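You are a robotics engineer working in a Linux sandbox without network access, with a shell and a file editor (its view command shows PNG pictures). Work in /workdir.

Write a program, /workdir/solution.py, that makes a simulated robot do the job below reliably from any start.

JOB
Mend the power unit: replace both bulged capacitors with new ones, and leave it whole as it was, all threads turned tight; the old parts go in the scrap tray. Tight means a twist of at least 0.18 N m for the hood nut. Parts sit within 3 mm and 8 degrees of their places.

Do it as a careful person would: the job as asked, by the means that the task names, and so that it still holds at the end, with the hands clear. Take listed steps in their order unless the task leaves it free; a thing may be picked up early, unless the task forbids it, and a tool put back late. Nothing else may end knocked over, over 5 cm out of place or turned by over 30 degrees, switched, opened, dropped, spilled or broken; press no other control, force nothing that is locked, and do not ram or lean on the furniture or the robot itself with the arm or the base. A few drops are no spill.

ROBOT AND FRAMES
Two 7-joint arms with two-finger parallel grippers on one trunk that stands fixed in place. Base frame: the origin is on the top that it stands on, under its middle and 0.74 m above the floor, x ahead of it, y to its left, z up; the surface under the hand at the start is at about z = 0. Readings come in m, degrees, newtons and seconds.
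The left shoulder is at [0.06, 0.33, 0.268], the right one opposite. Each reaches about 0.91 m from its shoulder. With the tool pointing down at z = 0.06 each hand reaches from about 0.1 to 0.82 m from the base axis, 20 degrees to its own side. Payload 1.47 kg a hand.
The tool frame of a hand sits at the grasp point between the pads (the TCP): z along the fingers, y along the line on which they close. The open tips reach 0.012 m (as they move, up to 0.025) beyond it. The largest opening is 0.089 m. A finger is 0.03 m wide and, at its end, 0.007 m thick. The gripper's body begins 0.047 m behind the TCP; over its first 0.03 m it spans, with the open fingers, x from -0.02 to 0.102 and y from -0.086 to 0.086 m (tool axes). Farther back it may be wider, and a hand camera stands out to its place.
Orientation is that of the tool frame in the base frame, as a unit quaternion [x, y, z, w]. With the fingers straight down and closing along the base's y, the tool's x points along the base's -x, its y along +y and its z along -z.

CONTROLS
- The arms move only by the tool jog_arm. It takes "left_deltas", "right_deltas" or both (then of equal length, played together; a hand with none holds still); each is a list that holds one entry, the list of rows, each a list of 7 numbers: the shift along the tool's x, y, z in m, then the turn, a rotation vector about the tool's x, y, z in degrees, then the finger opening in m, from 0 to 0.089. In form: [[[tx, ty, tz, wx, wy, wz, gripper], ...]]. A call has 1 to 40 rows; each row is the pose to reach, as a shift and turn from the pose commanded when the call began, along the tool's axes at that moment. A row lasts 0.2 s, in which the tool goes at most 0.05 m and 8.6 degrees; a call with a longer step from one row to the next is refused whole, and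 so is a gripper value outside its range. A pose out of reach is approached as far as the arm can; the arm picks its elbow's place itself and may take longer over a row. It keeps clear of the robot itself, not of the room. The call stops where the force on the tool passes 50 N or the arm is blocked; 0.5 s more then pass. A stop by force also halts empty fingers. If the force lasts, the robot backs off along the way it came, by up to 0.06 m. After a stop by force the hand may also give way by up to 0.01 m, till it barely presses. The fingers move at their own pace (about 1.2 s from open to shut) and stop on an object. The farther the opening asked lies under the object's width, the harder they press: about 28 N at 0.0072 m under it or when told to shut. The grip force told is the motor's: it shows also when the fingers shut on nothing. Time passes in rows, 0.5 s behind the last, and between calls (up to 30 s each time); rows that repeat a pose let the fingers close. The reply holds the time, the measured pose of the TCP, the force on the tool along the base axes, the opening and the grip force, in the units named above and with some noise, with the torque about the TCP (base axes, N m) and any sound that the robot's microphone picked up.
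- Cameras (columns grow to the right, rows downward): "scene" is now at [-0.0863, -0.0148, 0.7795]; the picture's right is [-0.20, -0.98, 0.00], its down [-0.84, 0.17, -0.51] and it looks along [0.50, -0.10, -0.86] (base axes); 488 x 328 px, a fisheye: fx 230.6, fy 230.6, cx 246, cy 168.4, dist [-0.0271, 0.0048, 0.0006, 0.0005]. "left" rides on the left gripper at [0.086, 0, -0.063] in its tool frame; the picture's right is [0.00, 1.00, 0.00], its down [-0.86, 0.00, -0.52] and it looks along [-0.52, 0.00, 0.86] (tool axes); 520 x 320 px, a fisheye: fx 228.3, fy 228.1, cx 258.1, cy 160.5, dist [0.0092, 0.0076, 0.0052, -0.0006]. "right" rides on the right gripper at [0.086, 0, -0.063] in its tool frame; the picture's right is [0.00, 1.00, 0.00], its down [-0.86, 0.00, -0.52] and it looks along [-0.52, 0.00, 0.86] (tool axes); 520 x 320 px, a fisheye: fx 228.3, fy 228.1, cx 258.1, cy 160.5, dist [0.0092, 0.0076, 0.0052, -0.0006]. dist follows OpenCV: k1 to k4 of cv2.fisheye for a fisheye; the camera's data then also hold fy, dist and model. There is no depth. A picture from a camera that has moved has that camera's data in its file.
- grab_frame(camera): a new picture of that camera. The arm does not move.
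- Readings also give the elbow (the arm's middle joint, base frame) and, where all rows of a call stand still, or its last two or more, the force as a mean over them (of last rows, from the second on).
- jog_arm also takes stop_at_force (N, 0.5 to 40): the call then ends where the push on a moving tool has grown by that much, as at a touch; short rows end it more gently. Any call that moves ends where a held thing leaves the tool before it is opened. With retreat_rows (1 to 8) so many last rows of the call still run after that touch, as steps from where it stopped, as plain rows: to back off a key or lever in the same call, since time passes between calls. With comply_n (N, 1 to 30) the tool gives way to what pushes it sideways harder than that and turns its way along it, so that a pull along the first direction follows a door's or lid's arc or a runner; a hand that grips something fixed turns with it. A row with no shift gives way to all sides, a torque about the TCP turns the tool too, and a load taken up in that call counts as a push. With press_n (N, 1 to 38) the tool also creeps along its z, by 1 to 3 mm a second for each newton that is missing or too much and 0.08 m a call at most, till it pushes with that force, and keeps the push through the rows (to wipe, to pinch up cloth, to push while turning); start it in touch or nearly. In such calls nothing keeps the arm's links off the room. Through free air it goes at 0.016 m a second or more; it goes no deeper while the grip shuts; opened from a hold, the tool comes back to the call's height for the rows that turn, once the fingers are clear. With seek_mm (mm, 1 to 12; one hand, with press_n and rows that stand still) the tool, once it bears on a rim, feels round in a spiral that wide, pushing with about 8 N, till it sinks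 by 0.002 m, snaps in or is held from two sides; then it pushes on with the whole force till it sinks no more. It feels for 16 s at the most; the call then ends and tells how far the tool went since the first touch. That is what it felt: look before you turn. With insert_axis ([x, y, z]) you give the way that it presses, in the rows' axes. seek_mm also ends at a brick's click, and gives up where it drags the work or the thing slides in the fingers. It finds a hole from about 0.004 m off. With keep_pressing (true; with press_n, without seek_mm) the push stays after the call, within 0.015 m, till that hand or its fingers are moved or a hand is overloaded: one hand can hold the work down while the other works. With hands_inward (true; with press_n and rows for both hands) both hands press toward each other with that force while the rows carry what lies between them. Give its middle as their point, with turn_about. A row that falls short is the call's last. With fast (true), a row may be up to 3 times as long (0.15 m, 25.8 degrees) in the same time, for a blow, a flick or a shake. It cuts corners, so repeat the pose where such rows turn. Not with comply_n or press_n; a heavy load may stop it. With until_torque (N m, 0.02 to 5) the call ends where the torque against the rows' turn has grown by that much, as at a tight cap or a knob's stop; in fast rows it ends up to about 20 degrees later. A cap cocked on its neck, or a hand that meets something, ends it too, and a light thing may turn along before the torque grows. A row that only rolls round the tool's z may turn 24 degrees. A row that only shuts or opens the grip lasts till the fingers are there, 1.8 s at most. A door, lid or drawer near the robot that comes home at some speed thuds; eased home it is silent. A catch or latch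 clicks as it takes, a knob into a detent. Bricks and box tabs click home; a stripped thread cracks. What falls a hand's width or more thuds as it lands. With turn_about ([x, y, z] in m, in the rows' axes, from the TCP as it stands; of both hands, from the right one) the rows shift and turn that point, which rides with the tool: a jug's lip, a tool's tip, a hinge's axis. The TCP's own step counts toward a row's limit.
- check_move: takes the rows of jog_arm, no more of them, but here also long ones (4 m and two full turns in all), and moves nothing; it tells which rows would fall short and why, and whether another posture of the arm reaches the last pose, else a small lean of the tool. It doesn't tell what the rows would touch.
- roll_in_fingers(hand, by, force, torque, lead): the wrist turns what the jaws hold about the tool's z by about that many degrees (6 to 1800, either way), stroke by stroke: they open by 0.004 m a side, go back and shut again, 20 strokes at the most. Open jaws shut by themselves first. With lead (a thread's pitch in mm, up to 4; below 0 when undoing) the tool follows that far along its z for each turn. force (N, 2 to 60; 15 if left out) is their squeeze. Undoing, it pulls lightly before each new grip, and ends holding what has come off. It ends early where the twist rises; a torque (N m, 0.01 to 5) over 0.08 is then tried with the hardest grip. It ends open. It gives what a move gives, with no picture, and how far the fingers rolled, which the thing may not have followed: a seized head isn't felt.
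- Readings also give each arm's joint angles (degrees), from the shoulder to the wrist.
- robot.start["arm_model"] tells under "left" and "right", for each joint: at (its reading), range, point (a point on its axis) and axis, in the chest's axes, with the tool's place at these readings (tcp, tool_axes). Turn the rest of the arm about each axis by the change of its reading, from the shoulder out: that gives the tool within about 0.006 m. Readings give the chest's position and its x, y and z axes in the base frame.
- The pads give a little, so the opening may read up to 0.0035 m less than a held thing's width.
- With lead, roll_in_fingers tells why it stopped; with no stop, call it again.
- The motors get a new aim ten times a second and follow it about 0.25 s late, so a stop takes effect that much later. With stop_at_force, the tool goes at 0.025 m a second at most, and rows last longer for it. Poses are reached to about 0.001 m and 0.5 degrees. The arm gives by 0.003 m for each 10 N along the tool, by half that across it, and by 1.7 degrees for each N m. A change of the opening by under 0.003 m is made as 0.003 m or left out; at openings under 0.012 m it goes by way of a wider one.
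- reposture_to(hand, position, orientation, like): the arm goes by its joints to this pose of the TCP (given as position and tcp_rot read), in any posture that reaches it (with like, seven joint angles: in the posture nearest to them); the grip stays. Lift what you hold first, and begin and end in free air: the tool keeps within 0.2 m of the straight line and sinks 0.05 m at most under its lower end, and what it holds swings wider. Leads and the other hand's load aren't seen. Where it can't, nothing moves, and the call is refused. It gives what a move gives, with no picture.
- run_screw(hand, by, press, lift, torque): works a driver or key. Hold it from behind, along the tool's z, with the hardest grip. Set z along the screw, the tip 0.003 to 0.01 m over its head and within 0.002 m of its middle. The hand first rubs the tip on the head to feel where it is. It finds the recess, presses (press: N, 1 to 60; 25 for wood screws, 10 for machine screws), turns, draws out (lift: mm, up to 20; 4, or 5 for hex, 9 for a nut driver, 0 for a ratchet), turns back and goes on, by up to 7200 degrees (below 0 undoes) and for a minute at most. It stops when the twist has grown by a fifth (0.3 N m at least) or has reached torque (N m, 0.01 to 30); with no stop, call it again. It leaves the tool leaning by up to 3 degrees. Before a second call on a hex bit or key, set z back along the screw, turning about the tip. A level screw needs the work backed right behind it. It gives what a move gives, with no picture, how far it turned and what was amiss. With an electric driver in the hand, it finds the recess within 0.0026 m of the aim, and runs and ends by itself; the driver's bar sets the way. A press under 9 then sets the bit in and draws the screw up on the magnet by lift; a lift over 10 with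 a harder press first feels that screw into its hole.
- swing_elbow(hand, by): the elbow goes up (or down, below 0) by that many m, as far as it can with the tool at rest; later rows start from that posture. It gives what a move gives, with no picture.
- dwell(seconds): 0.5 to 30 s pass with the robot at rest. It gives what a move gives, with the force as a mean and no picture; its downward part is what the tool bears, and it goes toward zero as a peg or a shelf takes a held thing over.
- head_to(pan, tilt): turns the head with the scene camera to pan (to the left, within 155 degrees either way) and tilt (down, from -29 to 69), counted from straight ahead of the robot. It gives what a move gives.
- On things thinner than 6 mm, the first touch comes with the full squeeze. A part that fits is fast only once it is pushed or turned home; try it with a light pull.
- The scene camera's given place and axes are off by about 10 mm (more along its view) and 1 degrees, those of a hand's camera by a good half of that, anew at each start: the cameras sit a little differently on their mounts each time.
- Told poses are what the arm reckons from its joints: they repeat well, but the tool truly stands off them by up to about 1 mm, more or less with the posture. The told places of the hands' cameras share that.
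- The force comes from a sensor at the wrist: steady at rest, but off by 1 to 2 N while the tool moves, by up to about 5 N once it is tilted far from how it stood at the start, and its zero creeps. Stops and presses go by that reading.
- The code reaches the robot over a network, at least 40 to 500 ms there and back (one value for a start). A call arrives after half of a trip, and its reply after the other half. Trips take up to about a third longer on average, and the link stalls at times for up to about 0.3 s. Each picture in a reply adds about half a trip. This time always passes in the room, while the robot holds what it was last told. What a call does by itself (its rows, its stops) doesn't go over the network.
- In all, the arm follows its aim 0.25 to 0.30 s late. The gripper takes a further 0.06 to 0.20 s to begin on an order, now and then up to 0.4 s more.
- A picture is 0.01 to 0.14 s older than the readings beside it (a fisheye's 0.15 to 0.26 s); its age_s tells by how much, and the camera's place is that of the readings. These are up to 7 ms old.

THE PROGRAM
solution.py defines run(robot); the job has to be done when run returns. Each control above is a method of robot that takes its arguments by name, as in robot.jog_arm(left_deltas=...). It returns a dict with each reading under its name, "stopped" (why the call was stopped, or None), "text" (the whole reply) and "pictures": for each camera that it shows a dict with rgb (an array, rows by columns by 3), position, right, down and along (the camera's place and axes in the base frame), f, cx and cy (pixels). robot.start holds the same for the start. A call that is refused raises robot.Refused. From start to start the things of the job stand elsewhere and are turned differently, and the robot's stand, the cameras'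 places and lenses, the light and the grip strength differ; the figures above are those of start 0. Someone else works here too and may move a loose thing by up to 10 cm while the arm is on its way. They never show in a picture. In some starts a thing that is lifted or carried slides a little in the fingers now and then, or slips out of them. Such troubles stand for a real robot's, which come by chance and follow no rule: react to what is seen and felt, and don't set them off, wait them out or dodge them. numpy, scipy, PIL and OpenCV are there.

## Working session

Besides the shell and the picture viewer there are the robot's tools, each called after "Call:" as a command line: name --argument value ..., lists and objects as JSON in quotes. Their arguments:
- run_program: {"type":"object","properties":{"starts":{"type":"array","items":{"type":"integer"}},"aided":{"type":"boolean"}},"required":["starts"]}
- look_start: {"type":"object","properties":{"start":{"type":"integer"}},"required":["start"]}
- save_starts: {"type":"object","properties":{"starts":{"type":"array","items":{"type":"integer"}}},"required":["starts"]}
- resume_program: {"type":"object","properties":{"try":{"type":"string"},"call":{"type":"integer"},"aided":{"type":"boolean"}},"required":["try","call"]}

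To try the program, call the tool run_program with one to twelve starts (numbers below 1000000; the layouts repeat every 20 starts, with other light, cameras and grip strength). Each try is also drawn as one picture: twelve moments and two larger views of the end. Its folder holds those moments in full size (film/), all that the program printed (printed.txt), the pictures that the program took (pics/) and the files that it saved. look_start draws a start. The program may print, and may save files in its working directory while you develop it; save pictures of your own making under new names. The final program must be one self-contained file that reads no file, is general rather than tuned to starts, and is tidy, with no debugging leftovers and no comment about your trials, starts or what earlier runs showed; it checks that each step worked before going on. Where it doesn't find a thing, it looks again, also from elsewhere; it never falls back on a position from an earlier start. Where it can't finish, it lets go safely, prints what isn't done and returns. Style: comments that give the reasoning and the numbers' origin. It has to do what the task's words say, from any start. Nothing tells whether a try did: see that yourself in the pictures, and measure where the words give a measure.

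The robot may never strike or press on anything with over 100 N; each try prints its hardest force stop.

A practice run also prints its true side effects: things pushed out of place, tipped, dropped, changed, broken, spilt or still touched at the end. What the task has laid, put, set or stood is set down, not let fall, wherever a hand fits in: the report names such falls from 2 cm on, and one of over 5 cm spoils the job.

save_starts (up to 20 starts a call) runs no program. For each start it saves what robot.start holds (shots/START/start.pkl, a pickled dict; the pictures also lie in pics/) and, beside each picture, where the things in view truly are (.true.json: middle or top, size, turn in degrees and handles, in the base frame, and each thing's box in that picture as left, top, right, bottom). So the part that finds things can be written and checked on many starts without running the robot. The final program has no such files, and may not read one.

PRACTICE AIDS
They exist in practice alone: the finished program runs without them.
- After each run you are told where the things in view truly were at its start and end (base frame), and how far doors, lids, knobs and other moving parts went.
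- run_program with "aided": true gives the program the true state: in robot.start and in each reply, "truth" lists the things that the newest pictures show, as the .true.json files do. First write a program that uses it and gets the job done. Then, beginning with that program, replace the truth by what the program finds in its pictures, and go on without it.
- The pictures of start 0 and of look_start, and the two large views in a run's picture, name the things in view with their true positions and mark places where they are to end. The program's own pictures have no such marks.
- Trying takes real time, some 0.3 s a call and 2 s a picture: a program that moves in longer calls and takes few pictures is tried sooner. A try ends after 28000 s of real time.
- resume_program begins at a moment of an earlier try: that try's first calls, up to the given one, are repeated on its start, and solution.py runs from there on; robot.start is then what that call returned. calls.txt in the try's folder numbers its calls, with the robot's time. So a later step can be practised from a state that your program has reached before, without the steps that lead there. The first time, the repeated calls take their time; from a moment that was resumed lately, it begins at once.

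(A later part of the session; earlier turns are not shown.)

Call:
run_program --starts '[126,182,118,111,140,144,146,155,143,152,159,137]' --aided true

```text
start 126: the program ran to its end; ended at 1190 s after 520 calls; force stops 0; side effects: none; picture: runs/033_start126/film.png
truly, at the start (base frame, m): vented hood middle [0.349, 0.2, 0.062], turned -90.0 degrees; capacitor middle [0.21, -0.038, 0.02], turned 162.0 degrees; capacitor middle [0.319, -0.052, 0.02], turned 22.0 degrees; hood nut middle [0.349, 0.298, 0.083], turned -90.0 degrees; hood nut middle [0.349, 0.102, 0.083], turned -90.0 degrees; scrap top [0.384, -0.035, 0.012], turned -90.0 degrees; scrap tray middle [0.384, -0.035, 0.02], turned -90.0 degrees; power unit leaflet middle [0.585, 0.2, 0.141], turned -90.0 degrees; power unit middle [0.349, 0.2, 0.05], turned -90.0 degrees; power job board middle [0.424, 0.2, 0.012], turned -90.0 degrees
truly, at the end (base frame, m): vented hood middle [0.349, 0.2, 0.062], turned -90.0 degrees; hood nut middle [0.348, 0.298, 0.083], turned 41.0 degrees; hood nut middle [0.349, 0.102, 0.083], turned 59.0 degrees; bulged capacitor middle [0.372, -0.061, 0.024], turned 86.0 degrees; bulged capacitor middle [0.383, -0.003, 0.024], turned 86.0 degrees; scrap top [0.384, -0.035, 0.012], turned -90.0 degrees; power unit middle [0.348, 0.2, 0.05], turned -90.0 degrees; power job board middle [0.424, 0.2, 0.012], turned -90.0 degrees; scrap tray middle [0.384, -0.035, 0.02], turned -90.0 degrees; power unit leaflet middle [0.585, 0.2, 0.141], turned -90.0 degrees; screen cloth middle [0.243, -0.586, 0.02], its own corners [[0.127, -0.541, 0.001], [0.174, -0.66, 0.001], [0.308, -0.603, 0.001], [0.254, -0.485, 0.001]], 20% lying open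; pocket torch middle [0.035, -0.485, 0.048], turned -86.0 degrees; valve carton middle [-0.035, -0.485, 0.038], turned -86.0 degrees; caddy leaflet middle [0.479, -0.45, 0.133], turned -90.0 degrees
END ok 1189.8 ['install cap: the part slipped out of the fingers']

start 182: the program ran to its end; ended at 1101 s after 466 calls; force stops 0; side effects: none; picture: runs/033_start182/film.png
truly, at the start (base frame, m): vented hood middle [0.399, 0.1, 0.062], turned -90.0 degrees; capacitor middle [0.244, -0.046, 0.02], turned 2.0 degrees; capacitor middle [0.373, -0.139, 0.02], turned -28.0 degrees; hood nut middle [0.399, 0.198, 0.083], turned -90.0 degrees; hood nut middle [0.399, 0.002, 0.083], turned -90.0 degrees; scrap top [0.325, -0.244, 0.012], turned -7.0 degrees; scrap tray middle [0.325, -0.244, 0.02], turned -7.0 degrees; power unit middle [0.399, 0.1, 0.05], turned -90.0 degrees; power job board middle [0.474, 0.1, 0.012], turned -90.0 degrees; power unit leaflet middle [0.635, 0.1, 0.141], turned -90.0 degrees; caddy leaflet middle [0.529, -0.55, 0.133], turned -90.0 degrees
truly, at the end (base frame, m): vented hood middle [0.4, 0.1, 0.062], turned -90.0 degrees; hood nut middle [0.399, 0.198, 0.083], turned 39.0 degrees; hood nut middle [0.4, 0.002, 0.083], turned 57.0 degrees; bulged capacitor middle [0.358, -0.237, 0.024], turned -8.0 degrees; bulged capacitor middle [0.301, -0.24, 0.024], turned -12.0 degrees; scrap top [0.325, -0.244, 0.012], turned -7.0 degrees; power unit middle [0.399, 0.1, 0.05], turned -90.0 degrees; power job board middle [0.474, 0.1, 0.012], turned -90.0 degrees; power unit leaflet middle [0.635, 0.1, 0.141], turned -90.0 degrees; pocket torch middle [0.085, -0.585, 0.048], turned -86.0 degrees; screen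 cloth middle [0.293, -0.686, 0.02], its own corners [[0.177, -0.641, 0.001], [0.224, -0.76, 0.001], [0.358, -0.703, 0.001], [0.304, -0.585, 0.001]], 20% lying open; scrap tray middle [0.325, -0.244, 0.02], turned -7.0 degrees; valve carton middle [0.015, -0.585, 0.038], turned -86.0 degrees; caddy leaflet middle [0.529, -0.55, 0.133], turned -90.0 degrees
END ok 1101.1 ['put back: the clamp bar does not sit in the fingers as it should']

start 118: the program ran to its end; ended at 1005 s after 488 calls; force stops 0; side effects: none; picture: runs/033_start118/film.png
truly, at the start (base frame, m): vented hood middle [0.349, 0.05, 0.062], turned -90.0 degrees; capacitor middle [0.202, -0.157, 0.02], turned 28.0 degrees; capacitor middle [0.264, -0.249, 0.025], turned -111.0 degrees; hood nut middle [0.349, 0.148, 0.083], turned -90.0 degrees; hood nut middle [0.349, -0.048, 0.083], turned -90.0 degrees; scrap top [0.384, -0.185, 0.012], turned -90.0 degrees; scrap tray middle [0.384, -0.185, 0.02], turned -90.0 degrees; power unit middle [0.349, 0.05, 0.05], turned -90.0 degrees; power unit leaflet middle [0.585, 0.05, 0.141], turned -90.0 degrees; power job board middle [0.424, 0.05, 0.012], turned -90.0 degrees
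truly, at the end (base frame, m): vented hood middle [0.35, 0.053, 0.062], turned -89.0 degrees; hood nut middle [0.348, 0.15, 0.083], turned 45.0 degrees; hood nut middle [0.352, -0.046, 0.083], turned -34.0 degrees; bulged capacitor middle [0.371, -0.216, 0.024], turned -90.0 degrees; bulged capacitor middle [0.377, -0.151, 0.024], turned 83.0 degrees; scrap top [0.384, -0.185, 0.012], turned -90.0 degrees; power unit middle [0.35, 0.052, 0.05], turned -89.0 degrees; power job board middle [0.424, 0.05, 0.012], turned -90.0 degrees; scrap tray middle [0.384, -0.185, 0.02], turned -90.0 degrees; power unit leaflet middle [0.585, 0.05, 0.141], turned -90.0 degrees; pocket torch middle [0.035, -0.635, 0.048], turned -86.0 degrees; screen cloth middle [0.243, -0.736, 0.02], its own corners [[0.127, -0.691, 0.001], [0.174, -0.81, 0.001], [0.308, -0.753, 0.001], [0.254, -0.635, 0.001]], 20% lying open; caddy leaflet middle [0.479, -0.6, 0.133], turned -90.0 degrees; valve carton middle [-0.035, -0.635, 0.038], turned -86.0 degrees
END ok 1005.4 ['take off: the part slipped out of the fingers', 'put back: the clamp bar is no longer where it was seen']

start 111: the program ran to its end; ended at 1094 s after 522 calls; force stops 0; side effects: none; picture: runs/033_start111/film.png
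truly, at the start (base frame, m): vented hood middle [0.399, 0.1, 0.062], turned -90.0 degrees; capacitor middle [0.267, 0.104, 0.02], turned 158.0 degrees; capacitor middle [0.363, -0.245, 0.02], turned 63.0 degrees; hood nut middle [0.399, 0.198, 0.083], turned -90.0 degrees; hood nut middle [0.399, 0.002, 0.083], turned -90.0 degrees; scrap top [0.434, -0.135, 0.012], turned -90.0 degrees; scrap tray middle [0.434, -0.135, 0.02], turned -90.0 degrees; power unit middle [0.399, 0.1, 0.05], turned -90.0 degrees; power unit leaflet middle [0.635, 0.1, 0.141], turned -90.0 degrees; power job board middle [0.474, 0.1, 0.012], turned -90.0 degrees
truly, at the end (base frame, m): vented hood middle [0.398, 0.102, 0.062], turned -90.0 degrees; hood nut middle [0.398, 0.199, 0.083], turned 40.0 degrees; hood nut middle [0.399, 0.003, 0.083], turned 58.0 degrees; bulged capacitor middle [0.421, -0.165, 0.024], turned -89.0 degrees; bulged capacitor middle [0.426, -0.112, 0.024], turned -86.0 degrees; scrap top [0.434, -0.135, 0.012], turned -90.0 degrees; power unit middle [0.398, 0.101, 0.05], turned -90.0 degrees; power job board middle [0.474, 0.1, 0.012], turned -90.0 degrees; scrap tray middle [0.434, -0.135, 0.02], turned -90.0 degrees; power unit leaflet middle [0.635, 0.1, 0.141], turned -90.0 degrees; pocket torch middle [0.085, -0.585, 0.048], turned -86.0 degrees; screen cloth middle [0.293, -0.686, 0.02], its own corners [[0.177, -0.641, 0.001], [0.224, -0.76, 0.001], [0.358, -0.703, 0.001], [0.304, -0.585, 0.001]], 20% lying open; valve carton middle [0.015, -0.585, 0.038], turned -86.0 degrees; caddy leaflet middle [0.529, -0.55, 0.133], turned -90.0 degrees
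END ok 1094.0 []

start 140: the program ran to its end; ended at 1087 s after 478 calls; force stops 0; side effects: none; picture: runs/033_start140/film.png
truly, at the start (base frame, m): vented hood middle [0.399, 0.1, 0.062], turned -90.0 degrees; capacitor middle [0.278, -0.143, 0.02], turned 4.0 degrees; capacitor middle [0.319, -0.16, 0.041], turned -90.0 degrees; hood nut middle [0.399, 0.198, 0.083], turned -90.0 degrees; hood nut middle [0.399, 0.002, 0.083], turned -90.0 degrees; scrap top [0.405, -0.168, 0.012], turned 96.0 degrees; power unit middle [0.399, 0.1, 0.05], turned -90.0 degrees; power unit leaflet middle [0.635, 0.1, 0.141], turned -90.0 degrees; power job board middle [0.474, 0.1, 0.012], turned -90.0 degrees; scrap tray middle [0.405, -0.168, 0.02], turned 96.0 degrees
truly, at the end (base frame, m): vented hood middle [0.399, 0.101, 0.062], turned -90.0 degrees; hood nut middle [0.397, 0.199, 0.083], turned 37.0 degrees; hood nut middle [0.399, 0.003, 0.083], turned -139.0 degrees; bulged capacitor middle [0.395, -0.196, 0.024], turned 93.0 degrees; bulged capacitor middle [0.401, -0.144, 0.024], turned -79.0 degrees; scrap top [0.405, -0.168, 0.012], turned 96.0 degrees; power unit middle [0.398, 0.101, 0.05], turned -90.0 degrees; power job board middle [0.474, 0.1, 0.012], turned -90.0 degrees; power unit leaflet middle [0.635, 0.1, 0.141], turned -90.0 degrees; scrap tray middle [0.405, -0.168, 0.02], turned 96.0 degrees; pocket torch middle [0.085, -0.585, 0.048], turned -86.0 degrees; screen cloth middle [0.293, -0.686, 0.02], its own corners [[0.177, -0.641, 0.001], [0.224, -0.76, 0.001], [0.358, -0.703, 0.001], [0.304, -0.585, 0.001]], 20% lying open; valve carton middle [0.015, -0.585, 0.038], turned -86.0 degrees; caddy leaflet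 middle [0.529, -0.55, 0.133], turned -90.0 degrees
END ok 1086.5 ['take off: the part slipped out of the fingers']

start 144: the program ran to its end; ended at 1034 s after 502 calls; force stops 0; side effects: none; picture: runs/033_start144/film.png
truly, at the start (base frame, m): vented hood middle [0.399, 0.1, 0.062], turned -90.0 degrees; capacitor middle [0.251, -0.112, 0.02], turned 134.0 degrees; capacitor middle [0.355, -0.181, 0.021], turned 127.0 degrees; hood nut middle [0.399, 0.198, 0.083], turned -90.0 degrees; hood nut middle [0.399, 0.002, 0.083], turned -90.0 degrees; scrap top [0.434, -0.135, 0.012], turned -90.0 degrees; power unit middle [0.399, 0.1, 0.05], turned -90.0 degrees; power job board middle [0.474, 0.1, 0.012], turned -90.0 degrees; power unit leaflet middle [0.635, 0.1, 0.141], turned -90.0 degrees; scrap tray middle [0.434, -0.135, 0.02], turned -90.0 degrees
truly, at the end (base frame, m): vented hood middle [0.399, 0.101, 0.062], turned -90.0 degrees; hood nut middle [0.398, 0.198, 0.083], turned 110.0 degrees; hood nut middle [0.399, 0.002, 0.083], turned 58.0 degrees; bulged capacitor middle [0.428, -0.167, 0.024], turned -86.0 degrees; bulged capacitor middle [0.438, -0.098, 0.024], turned 84.0 degrees; scrap top [0.438, -0.135, 0.012], turned -87.0 degrees; power unit middle [0.399, 0.1, 0.05], turned -90.0 degrees; power job board middle [0.474, 0.1, 0.012], turned -90.0 degrees; scrap tray middle [0.438, -0.135, 0.02], turned -87.0 degrees; power unit leaflet middle [0.635, 0.1, 0.141], turned -90.0 degrees; pocket torch middle [0.085, -0.585, 0.048], turned -86.0 degrees; screen cloth middle [0.293, -0.686, 0.02], its own corners [[0.177, -0.641, 0.001], [0.224, -0.76, 0.001], [0.358, -0.703, 0.001], [0.304, -0.585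, 0.001]], 20% lying open; valve carton middle [0.015, -0.585, 0.038], turned -86.0 degrees; caddy leaflet middle [0.529, -0.55, 0.133], turned -90.0 degrees
END ok 1034.4 ['take off: the part slipped out of the fingers']

start 146: the program ran to its end; ended at 1195 s after 485 calls; force stops 0; side effects: none; picture: runs/033_start146/film.png
truly, at the start (base frame, m): vented hood middle [0.349, 0.2, 0.062], turned -90.0 degrees; capacitor middle [0.21, -0.038, 0.02], turned 162.0 degrees; capacitor middle [0.319, -0.052, 0.02], turned 22.0 degrees; hood nut middle [0.349, 0.298, 0.083], turned -90.0 degrees; hood nut middle [0.349, 0.102, 0.083], turned -90.0 degrees; scrap top [0.384, -0.035, 0.012], turned -90.0 degrees; scrap tray middle [0.384, -0.035, 0.02], turned -90.0 degrees; power unit leaflet middle [0.585, 0.2, 0.141], turned -90.0 degrees; power job board middle [0.424, 0.2, 0.012], turned -90.0 degrees; power unit middle [0.349, 0.2, 0.05], turned -90.0 degrees
truly, at the end (base frame, m): vented hood middle [0.349, 0.2, 0.062], turned -90.0 degrees; hood nut middle [0.347, 0.298, 0.083], turned 40.0 degrees; hood nut middle [0.348, 0.102, 0.083], turned 55.0 degrees; bulged capacitor middle [0.373, -0.066, 0.024], turned -88.0 degrees; bulged capacitor middle [0.376, -0.007, 0.024], turned -89.0 degrees; scrap top [0.384, -0.035, 0.012], turned -90.0 degrees; power unit middle [0.348, 0.2, 0.05], turned -90.0 degrees; power job board middle [0.424, 0.2, 0.012], turned -90.0 degrees; scrap tray middle [0.384, -0.035, 0.02], turned -90.0 degrees; power unit leaflet middle [0.585, 0.2, 0.141], turned -90.0 degrees; screen cloth middle [0.243, -0.586, 0.02], its own corners [[0.127, -0.541, 0.001], [0.174, -0.66, 0.001], [0.308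, -0.603, 0.001], [0.254, -0.485, 0.001]], 20% lying open; pocket torch middle [0.035, -0.485, 0.048], turned -86.0 degrees; valve carton middle [-0.035, -0.485, 0.038], turned -86.0 degrees; caddy leaflet middle [0.479, -0.45, 0.133], turned -90.0 degrees
END ok 1195.2 []

start 155: the program ran to its end; ended at 939 s after 438 calls; force stops 0; side effects: none; picture: runs/033_start155/film.png
truly, at the start (base frame, m): vented hood middle [0.399, 0.1, 0.062], turned -90.0 degrees; capacitor middle [0.282, -0.115, 0.02], turned 5.0 degrees; capacitor middle [0.357, -0.21, 0.02], turned -52.0 degrees; hood nut middle [0.399, 0.198, 0.083], turned -90.0 degrees; hood nut middle [0.399, 0.002, 0.083], turned -90.0 degrees; scrap top [0.434, -0.135, 0.012], turned -90.0 degrees; power unit middle [0.399, 0.1, 0.05], turned -90.0 degrees; power unit leaflet middle [0.635, 0.1, 0.141], turned -90.0 degrees; power job board middle [0.474, 0.1, 0.012], turned -90.0 degrees; scrap tray middle [0.434, -0.135, 0.02], turned -90.0 degrees
truly, at the end (base frame, m): vented hood middle [0.4, 0.1, 0.062], turned -90.0 degrees; hood nut middle [0.399, 0.198, 0.083], turned 38.0 degrees; hood nut middle [0.399, 0.002, 0.083], turned 57.0 degrees; bulged capacitor middle [0.421, -0.162, 0.024], turned 89.0 degrees; bulged capacitor middle [0.427, -0.104, 0.024], turned 90.0 degrees; scrap top [0.434, -0.135, 0.012], turned -90.0 degrees; power unit middle [0.399, 0.1, 0.05], turned -90.0 degrees; power job board middle [0.474, 0.1, 0.012], turned -90.0 degrees; scrap tray middle [0.434, -0.135, 0.02], turned -90.0 degrees; power unit leaflet middle [0.635, 0.1, 0.141], turned -90.0 degrees; pocket torch middle [0.085, -0.585, 0.048], turned -86.0 degrees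; screen cloth middle [0.293, -0.686, 0.02], its own corners [[0.177, -0.641, 0.001], [0.224, -0.76, 0.001], [0.358, -0.703, 0.001], [0.305, -0.585, 0.001]], 20% lying open; valve carton middle [0.015, -0.585, 0.038], turned -86.0 degrees; caddy leaflet middle [0.529, -0.55, 0.133], turned -90.0 degrees
END ok 938.5 []

start 143: the program ran to its end; ended at 1226 s after 476 calls; force stops 0; side effects: none; picture: runs/033_start143/film.png
truly, at the start (base frame, m): vented hood middle [0.399, 0.1, 0.062], turned -90.0 degrees; capacitor middle [0.25, -0.004, 0.02], turned -162.0 degrees; capacitor middle [0.356, -0.242, 0.02], turned 90.0 degrees; hood nut middle [0.399, 0.198, 0.083], turned -90.0 degrees; hood nut middle [0.399, 0.002, 0.083], turned -90.0 degrees; scrap top [0.434, -0.135, 0.012], turned -90.0 degrees; scrap tray middle [0.434, -0.135, 0.02], turned -90.0 degrees; power unit middle [0.399, 0.1, 0.05], turned -90.0 degrees; power unit leaflet middle [0.635, 0.1, 0.141], turned -90.0 degrees; power job board middle [0.474, 0.1, 0.012], turned -90.0 degrees; caddy leaflet middle [0.529, -0.55, 0.133], turned -90.0 degrees
truly, at the end (base frame, m): vented hood middle [0.398, 0.102, 0.062], turned -90.0 degrees; hood nut middle [0.398, 0.199, 0.083], turned 33.0 degrees; hood nut middle [0.399, 0.003, 0.083], turned 60.0 degrees; bulged capacitor middle [0.421, -0.165, 0.024], turned -88.0 degrees; bulged capacitor middle [0.43, -0.102, 0.024], turned 83.0 degrees; scrap top [0.434, -0.135, 0.012], turned -90.0 degrees; power unit middle [0.398, 0.101, 0.05], turned -90.0 degrees; power job board middle [0.474, 0.1, 0.012], turned -90.0 degrees; scrap tray middle [0.434, -0.135, 0.02], turned -90.0 degrees; power unit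 leaflet middle [0.635, 0.1, 0.141], turned -90.0 degrees; pocket torch middle [0.085, -0.585, 0.048], turned -86.0 degrees; screen cloth middle [0.293, -0.686, 0.02], its own corners [[0.177, -0.641, 0.001], [0.224, -0.76, 0.001], [0.358, -0.703, 0.001], [0.304, -0.585, 0.001]], 20% lying open; valve carton middle [0.015, -0.585, 0.038], turned -86.0 degrees; caddy leaflet middle [0.529, -0.55, 0.133], turned -90.0 degrees
END ok 1225.6 ['take off: the part slipped out of the fingers', 'install cap: the part slipped out of the fingers']

start 152: the program ran to its end; ended at 1054 s after 427 calls; force stops 0; side effects: none; picture: runs/033_start152/film.png
truly, at the start (base frame, m): vented hood middle [0.349, 0.15, 0.062], turned -90.0 degrees; capacitor middle [0.211, 0.068, 0.02], turned -158.0 degrees; capacitor middle [0.269, -0.11, 0.041], turned -90.0 degrees; hood nut middle [0.349, 0.248, 0.083], turned -90.0 degrees; hood nut middle [0.349, 0.052, 0.083], turned -90.0 degrees; scrap top [0.384, -0.085, 0.012], turned -90.0 degrees; scrap tray middle [0.384, -0.085, 0.02], turned -90.0 degrees; power unit leaflet middle [0.585, 0.15, 0.141], turned -90.0 degrees; power unit middle [0.349, 0.15, 0.05], turned -90.0 degrees; power job board middle [0.424, 0.15, 0.012], turned -90.0 degrees
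truly, at the end (base frame, m): vented hood middle [0.349, 0.151, 0.062], turned -90.0 degrees; hood nut middle [0.348, 0.249, 0.083], turned 41.0 degrees; hood nut middle [0.349, 0.053, 0.083], turned 57.0 degrees; bulged capacitor middle [0.373, -0.116, 0.024], turned -89.0 degrees; bulged capacitor middle [0.381, -0.056, 0.024], turned -90.0 degrees; scrap top [0.384, -0.085, 0.012], turned -90.0 degrees; power unit middle [0.349, 0.151, 0.05], turned -90.0 degrees; power job board middle [0.424, 0.15, 0.012], turned -90.0 degrees; scrap tray middle [0.384, -0.085, 0.02], turned -90.0 degrees; power unit leaflet middle [0.585, 0.15, 0.141], turned -90.0 degrees; screen cloth middle [0.243, -0.636, 0.02], its own corners [[0.127, -0.591, 0.001], [0.174, -0.71, 0.001], [0.308, -0.653, 0.001], [0.254, -0.535, 0.001]], 20% lying open; pocket torch middle [0.035, -0.535, 0.048], turned -86.0 degrees; caddy leaflet middle [0.479, -0.5, 0.133], turned -90.0 degrees; valve carton middle [-0.035, -0.535, 0.038], turned -86.0 degrees
END ok 1054.3 []

start 159: the program ran to its end; ended at 976 s after 423 calls; force stops 0; side effects: none; picture: runs/033_start159/film.png
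truly, at the start (base frame, m): vented hood middle [0.399, 0.1, 0.062], turned -90.0 degrees; capacitor middle [0.319, -0.09, 0.041], turned -90.0 degrees; capacitor middle [0.316, -0.248, 0.02], turned -168.0 degrees; hood nut middle [0.399, 0.198, 0.083], turned -90.0 degrees; hood nut middle [0.399, 0.002, 0.083], turned -90.0 degrees; scrap top [0.412, -0.147, 0.012], turned 108.0 degrees; power unit middle [0.399, 0.1, 0.05], turned -90.0 degrees; power unit leaflet middle [0.635, 0.1, 0.141], turned -90.0 degrees; power job board middle [0.474, 0.1, 0.012], turned -90.0 degrees; scrap tray middle [0.412, -0.147, 0.02], turned 108.0 degrees
truly, at the end (base frame, m): vented hood middle [0.398, 0.101, 0.062], turned -89.0 degrees; hood nut middle [0.396, 0.199, 0.083], turned 37.0 degrees; hood nut middle [0.399, 0.003, 0.083], turned 57.0 degrees; bulged capacitor middle [0.41, -0.181, 0.024], turned -70.0 degrees; bulged capacitor middle [0.399, -0.122, 0.024], turned -70.0 degrees; scrap top [0.412, -0.147, 0.012], turned 108.0 degrees; power unit middle [0.398, 0.101, 0.05], turned -89.0 degrees; power job board middle [0.474, 0.1, 0.012], turned -90.0 degrees; power unit leaflet middle [0.635, 0.1, 0.141], turned -90.0 degrees; scrap tray middle [0.412, -0.147, 0.02], turned 108.0 degrees; pocket torch middle [0.085, -0.585, 0.048], turned -86.0 degrees; screen cloth middle [0.293, -0.686, 0.02], its own corners [[0.177, -0.641, 0.001], [0.224, -0.76, 0.001], [0.358, -0.703, 0.001], [0.305, -0.585, 0.001]], 20% lying open; valve carton middle [0.015, -0.585, 0.038], turned -86.0 degrees; caddy leaflet middle [0.529, -0.55, 0.133], turned -90.0 degrees
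END ok 976.4 []

start 137: the program ran to its end; ended at 929 s after 425 calls; force stops 0; side effects: none; picture: runs/033_start137/film.png
truly, at the start (base frame, m): vented hood middle [0.399, 0.05, 0.062], turned -90.0 degrees; capacitor middle [0.259, -0.091, 0.02], turned 6.0 degrees; capacitor middle [0.314, -0.277, 0.02], turned 139.0 degrees; hood nut middle [0.399, 0.148, 0.083], turned -90.0 degrees; hood nut middle [0.399, -0.048, 0.083], turned -90.0 degrees; scrap top [0.416, -0.238, 0.012], turned 81.0 degrees; power unit middle [0.399, 0.05, 0.05], turned -90.0 degrees; power unit leaflet middle [0.635, 0.05, 0.141], turned -90.0 degrees; power job board middle [0.474, 0.05, 0.012], turned -90.0 degrees; scrap tray middle [0.416, -0.238, 0.02], turned 81.0 degrees
truly, at the end (base frame, m): vented hood middle [0.399, 0.051, 0.062], turned -90.0 degrees; hood nut middle [0.399, 0.148, 0.083], turned -30.0 degrees; hood nut middle [0.399, -0.048, 0.083], turned 59.0 degrees; bulged capacitor middle [0.397, -0.267, 0.024], turned -96.0 degrees; bulged capacitor middle [0.411, -0.211, 0.024], turned -98.0 degrees; scrap top [0.416, -0.238, 0.012], turned 81.0 degrees; power unit middle [0.399, 0.05, 0.05], turned -90.0 degrees; power job board middle [0.474, 0.05, 0.012], turned -90.0 degrees; power unit leaflet middle [0.635, 0.05, 0.141], turned -90.0 degrees; scrap tray middle [0.416, -0.238, 0.02], turned 81.0 degrees; pocket torch middle [0.085, -0.635, 0.048], turned -86.0 degrees; valve carton middle [0.015, -0.635, 0.038], turned -86.0 degrees; screen cloth middle [0.293, -0.736, 0.02], its own corners [[0.177, -0.691, 0.001], [0.224, -0.81, 0.001], [0.358, -0.753, 0.001], [0.304, -0.635, 0.001]], 20% lying open; caddy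 leaflet middle [0.529, -0.6, 0.133], turned -90.0 degrees
END ok 928.6 []
```

```bash
cd /workdir; for s in 118 137 144 140 111; do echo == $s; grep -E "twists|proud" runs/033_start$s/log.txt | cut -c1-200; done; echo; grep -nE "clamp bar|held|SLID" runs/033_start182/log.txt | cut -c1-230
```

```text
== 118
* twists 0.01 (0.06, 0.02, 0.05, 0, -0.05, 0.06, 0.07, 0.08, 0.13, 0.09, 0.21, 0.23, 0.28, 0.36, 0.27, 0.47, 0.47)
* proud 0.40
* twists 0.02 (0.27, 0.28, 0.32, 0.37, 0.37)
* proud 0.50
== 137
* twists 0 (0.11, 0.09, 0.11, 0.08, 0.16, 0.15, 0.14, 0.16, 0.16, 0.08, 0.15, 0.13, 0.14, 0.20, 0.16, 0.12, 0.12, 0.24, 0.17, 0.37)
* twists 0 (0.39, 0.40, 0.40)
* proud 0.40
* twists 0 (0.26, 0.30, 0.40, 0.29)
* proud 0.60
== 144
* twists -0.01 (0.27, 0.27, 0.28, 0.22, 0.18, 0.19, 0.11, 0.12, 0.11, 0.06, -0.03, -0.09, 0.11, 0.24, 0.27, 0.47, 0.33)
* proud 1.388e-14
* twists -0.01 (0.18, 0.15, 0.26, 0.26, 0.33, 0.38, 0.34)
* proud 0.20
== 140
* twists 0.01 (0.09, 0.23, 0.20, 0.26, 0.35, 0.27, 0.44, 0.43)
* proud 0.60
* twists 0 (0.12, 0.09, 0.11, 0.12, 0.26, 0.20, 0.20, 0.37, 0.29, 0.38)
* proud 0.70
== 111
* twists 0.01 (0.12, 0.04, 0.23, 0.13, 0.30, 0.25, 0.20, 0.35, 0.45)
* proud 0.20
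* twists 0 (0.27, 0.25, 0.24, 0.32, 0.38, 0.43)
* proud 1.388e-14

94:== 5 take the clamp bar off 250.4
99:* locate clamp bar 0.96 [399.79 100.73  75.  ] 0.01283 [ 0. -0.  1.]
102:* pick clamp bar 0.96 [399.65 100.8   75.  ] -0.0172 [ 0. -0.  1.] 90.01 (0.018, 0)
112:* laid clamp bar 0.0002497
241:* held 0.97 [-0.06  0.72 22.2 ] 179.73 was [-0.5  0.  22.2] 179.93 free 0.96 [-0.31  0.27 22.42] [-0.12  1.03] 
247:* held 0.94 [-0.09  0.61 22.2 ] 179.81 was [-0.06  0.72 22.2 ] 179.73 free 0.94 [-0.05  0.68 22.13] [-0.04 -0.18] 
342:* held 0.97 [ 0.69  0.63 22.6 ] -179.75 was [ 0.07  0.   22.6 ] -179.91 free 0.97 [ 0.32  0.34 22.9 ] [-0.16  0.66] 
348:* held 0.96 [ 0.78  0.56 22.6 ] -179.74 was [ 0.69  0.63 22.6 ] -179.75 free 0.96 [ 0.7   0.61 22.72] [-0.31 -0.13] 
361:== 11 put the clamp bar back 642.5
368:* locate clamp bar 0.98 [394.44 435.89  16.  ] 90.36 [-0.  0.  1.]
372:* pick clamp bar 0.99 [394.39 435.65  16.  ] 90.22 [-0.  0.  1.] 180.36 (0.018, 0)
383:* held 0.49 [-16.31   0.24  19.54] -90.18 was [-17.88   0.    19.54] -90.12 free 0.50 [-17.88   0.45  22.89] [-2.33  0.27] SLID
384:put back: the clamp bar does not sit in the fingers as it should
404:* locate clamp bar 0.60 [408.98 434.44  16.  ] 89.93 [ 0. -0.  1.]
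409:* locate clamp bar 0.98 [478.37 434.73  16.  ] 89.97 [0. 0. 1.]
413:* pick clamp bar 0.99 [478.22 434.56  16.  ] 89.93 [0. 0. 1.] 179.97 (0.018, 0)
423:* held 0.90 [-18.54   0.29  18.67] -90.16 was [-18.1    0.    18.67] -90.18 free 0.90 [-18.52   0.25  19.12] [ 0.03 -2.82] 
438:* locate clamp bar 0.96 [400.22 100.3   75.18] 0.21 [-0.  0.  1.]
439:* back clamp bar [ 0.55 -0.5   0.18] -0.005438
458:* held 0.71 [ 0.24  0.45 27.7 ] -90.01 was [ 0.12  0.   27.7 ] -90.19 free 0.72 [ 0.13  0.47 28.02] [0.2  0.25] 
490:* held 0.81 [-0.28  0.43 14.5 ] 9.30 was [-0.09  0.   14.5 ] 9.27 free 0.84 [-0.09  0.24 14.24] [-1.15  0.35] 
524:* held 0.65 [ 0.1   0.55 14.1 ] -9.43 was [-0.08  0.   14.1 ] -5.38 free 0.69 [-0.08  0.12 14.07] [-4.5  -1.61] 
```

```bash
cd /workdir; grep -nE "clamp bar" runs/033_start118/log.txt | cut -c1-200; for d in runs/033_*; do echo $d $(grep -c "^\* pushed" $d/log.txt) $(grep -E "^\* new" $d/log.txt | cut -c1-90); done
```

```text
117:== 5 take the clamp bar off 269.6
122:* locate clamp bar 0.96 [348.93  50.51  75.  ] -0.004774 [0. 0. 1.]
125:* pick clamp bar 0.96 [348.83  50.69  75.  ] -0.02571 [0. 0. 1.] 90.00 (0.018, 0)
135:* laid clamp bar 0.00445
387:== 11 put the clamp bar back 603.4
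390:* locate clamp bar 0.98 [343.37 386.91  16.  ] 90.45 [ 0. -0.  1.]
391:* back clamp bar [ -5.26 336.55 -59.  ] -89.61
398:* locate clamp bar 0.98 [343.04 386.82  16.  ] 90.41 [-0. -0.  1.]
403:* pick clamp bar 0.44 [342.93 386.71  16.  ] 90.26 [-0. -0.  1.] 180.41 (0.018, 0)
404:put back: the clamp bar is no longer where it was seen
416:* locate clamp bar 0.74 [410.97 374.25  18.23] 90.10 [-0.01 -0.07  1.  ]
420:* pick clamp bar 0.88 [409.96 374.8   18.23] 90.35 [-0.01 -0.07  1.  ] 180.06 (0.018, 0)
456:* locate clamp bar 0.94 [349.97  51.8   77.11] 1.33 [-0.01 -0.    1.  ]
457:* back clamp bar [ 0.04 -0.52  2.11] 0.13
runs/033_start111 2 dev final.sh mk.sh pics runs shots solution.py src src_bak1 src_bak10 src_bak2 src_bak3 src_bak4 src_bak5 src_bak6 src_bak7 src_bak8 src_bak9 start0 view new 0.66 [-0.24 -0.27 -1.2 ] -90.35 [-0.33 0.12] dev final.sh mk.sh pics runs shots solution.py src src_bak1 src_bak10 src_bak2 src_bak3 src_bak4 src_bak5 src_bak6 src_bak7 src_bak8 src_bak9 start0 view new 0.70 [-0.21 -0.03 -0.34] -90.62 [-1. 0.4]
runs/033_start118 4 dev final.sh mk.sh pics runs shots solution.py src src_bak1 src_bak10 src_bak2 src_bak3 src_bak4 src_bak5 src_bak6 src_bak7 src_bak8 src_bak9 start0 view new 0.64 [-0.05 0.38 -0.85] -91.14 [-0.76 0.57] dev final.sh mk.sh pics runs shots solution.py src src_bak1 src_bak10 src_bak2 src_bak3 src_bak4 src_bak5 src_bak6 src_bak7 src_bak8 src_bak9 start0 view new 0.70 [-0.31 0.18 -0.33] -91.18 [-0.59 0.42]
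runs/033_start126 4 dev final.sh mk.sh pics runs shots solution.py src src_bak1 src_bak10 src_bak2 src_bak3 src_bak4 src_bak5 src_bak6 src_bak7 src_bak8 src_bak9 start0 view new 0.61 [ 0.15 0.32 -0.26] -91.58 [-1.11 -0.8 ] dev final.sh mk.sh pics runs shots solution.py src src_bak1 src_bak10 src_bak2 src_bak3 src_bak4 src_bak5 src_bak6 src_bak7 src_bak8 src_bak9 start0 view new 0.66 [-0.14 0.18 -0.04] -91.18 [-0.87 -0.88]
runs/033_start137 3 dev final.sh mk.sh pics runs shots solution.py src src_bak1 src_bak10 src_bak2 src_bak3 src_bak4 src_bak5 src_bak6 src_bak7 src_bak8 src_bak9 start0 view new 0.66 [ 0.23 -0.05 -0.73] -91.71 [-0.84 -0.14] dev final.sh mk.sh pics runs shots solution.py src src_bak1 src_bak10 src_bak2 src_bak3 src_bak4 src_bak5 src_bak6 src_bak7 src_bak8 src_bak9 start0 view new 0.71 [ 0.28 -0.59 -0.27] -92.03 [-0.81 -0.02]
runs/033_start140 4 dev final.sh mk.sh pics runs shots solution.py src src_bak1 src_bak10 src_bak2 src_bak3 src_bak4 src_bak5 src_bak6 src_bak7 src_bak8 src_bak9 start0 view new 0.54 [ 0.07 0.23 -0.12] -92.25 [-1.34 -1.11] dev final.sh mk.sh pics runs shots solution.py src src_bak1 src_bak10 src_bak2 src_bak3 src_bak4 src_bak5 src_bak6 src_bak7 src_bak8 src_bak9 start0 view new 0.59 [-0.98 -0.12 0.01] -93.24 [-1.48 0.01]
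runs/033_start143 2 dev final.sh mk.sh pics runs shots solution.py src src_bak1 src_bak10 src_bak2 src_bak3 src_bak4 src_bak5 src_bak6 src_bak7 src_bak8 src_bak9 start0 view new 0.59 [ 0.22 0.28 -0.61] -90.98 [-0.84 -0.8 ] dev final.sh mk.sh pics runs shots solution.py src src_bak1 src_bak10 src_bak2 src_bak3 src_bak4 src_bak5 src_bak6 src_bak7 src_bak8 src_bak9 start0 view new 0.72 [ 0.02 1.76 -1.64] -89.61 [-0.05 -0.96]
runs/033_start144 3 dev final.sh mk.sh pics runs shots solution.py src src_bak1 src_bak10 src_bak2 src_bak3 src_bak4 src_bak5 src_bak6 src_bak7 src_bak8 src_bak9 start0 view new 0.66 [-0.18 1.88 -1.4 ] -89.84 [-0.25 -1.37] dev final.sh mk.sh pics runs shots solution.py src src_bak1 src_bak10 src_bak2 src_bak3 src_bak4 src_bak5 src_bak6 src_bak7 src_bak8 src_bak9 start0 view new 0.72 [-0.25 0.78 -0.53] -90.82 [-0.93 0.22]
runs/033_start146 2 dev final.sh mk.sh pics runs shots solution.py src src_bak1 src_bak10 src_bak2 src_bak3 src_bak4 src_bak5 src_bak6 src_bak7 src_bak8 src_bak9 start0 view new 0.62 [-0.93 -0.34 -0.19] -87.26 [0.96 0.13] dev final.sh mk.sh pics runs shots solution.py src src_bak1 src_bak10 src_bak2 src_bak3 src_bak4 src_bak5 src_bak6 src_bak7 src_bak8 src_bak9 start0 view new 0.76 [ 0.07 0.17 -1.07] -90.63 [-0.58 -0.29]
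runs/033_start152 3 dev final.sh mk.sh pics runs shots solution.py src src_bak1 src_bak10 src_bak2 src_bak3 src_bak4 src_bak5 src_bak6 src_bak7 src_bak8 src_bak9 start0 view new 0.61 [ 0.17 -0.4 -0.35] -91.62 [-0.76 0.51] dev final.sh mk.sh pics runs shots solution.py src src_bak1 src_bak10 src_bak2 src_bak3 src_bak4 src_bak5 src_bak6 src_bak7 src_bak8 src_bak9 start0 view new 0.79 [-0.14 0.85 -0.81] -91.21 [-0.79 2. ]
runs/033_start155 2 dev final.sh mk.sh pics runs shots solution.py src src_bak1 src_bak10 src_bak2 src_bak3 src_bak4 src_bak5 src_bak6 src_bak7 src_bak8 src_bak9 start0 view new 0.60 [ 0.25 0.46 -0.53] -90.76 [-0.76 -0.73] dev final.sh mk.sh pics runs shots solution.py src src_bak1 src_bak10 src_bak2 src_bak3 src_bak4 src_bak5 src_bak6 src_bak7 src_bak8 src_bak9 start0 view new 0.68 [ 0.17 0.11 -0.69] -90.41 [-0.52 -0.81]
runs/033_start159 6 dev final.sh mk.sh pics runs shots solution.py src src_bak1 src_bak10 src_bak2 src_bak3 src_bak4 src_bak5 src_bak6 src_bak7 src_bak8 src_bak9 start0 view new 0.51 [ 0.19 -0.02 -0.04] -93.09 [-1.68 -0.58] dev final.sh mk.sh pics runs shots solution.py src src_bak1 src_bak10 src_bak2 src_bak3 src_bak4 src_bak5 src_bak6 src_bak7 src_bak8 src_bak9 start0 view new 0.66 [-0.9 1.03 -0.88] -91.42 [-0.41 -0.88]
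runs/033_start182 6 dev final.sh mk.sh pics runs shots solution.py src src_bak1 src_bak10 src_bak2 src_bak3 src_bak4 src_bak5 src_bak6 src_bak7 src_bak8 src_bak9 start0 view new 0.65 [-0.35 0.15 0.09] -91.06 [-0.91 -0.26] dev final.sh mk.sh pics runs shots solution.py src src_bak1 src_bak10 src_bak2 src_bak3 src_bak4 src_bak5 src_bak6 src_bak7 src_bak8 src_bak9 start0 view new 0.71 [-0.4 0.13 -0.71] -91.38 [-0.9 -0.04]
```

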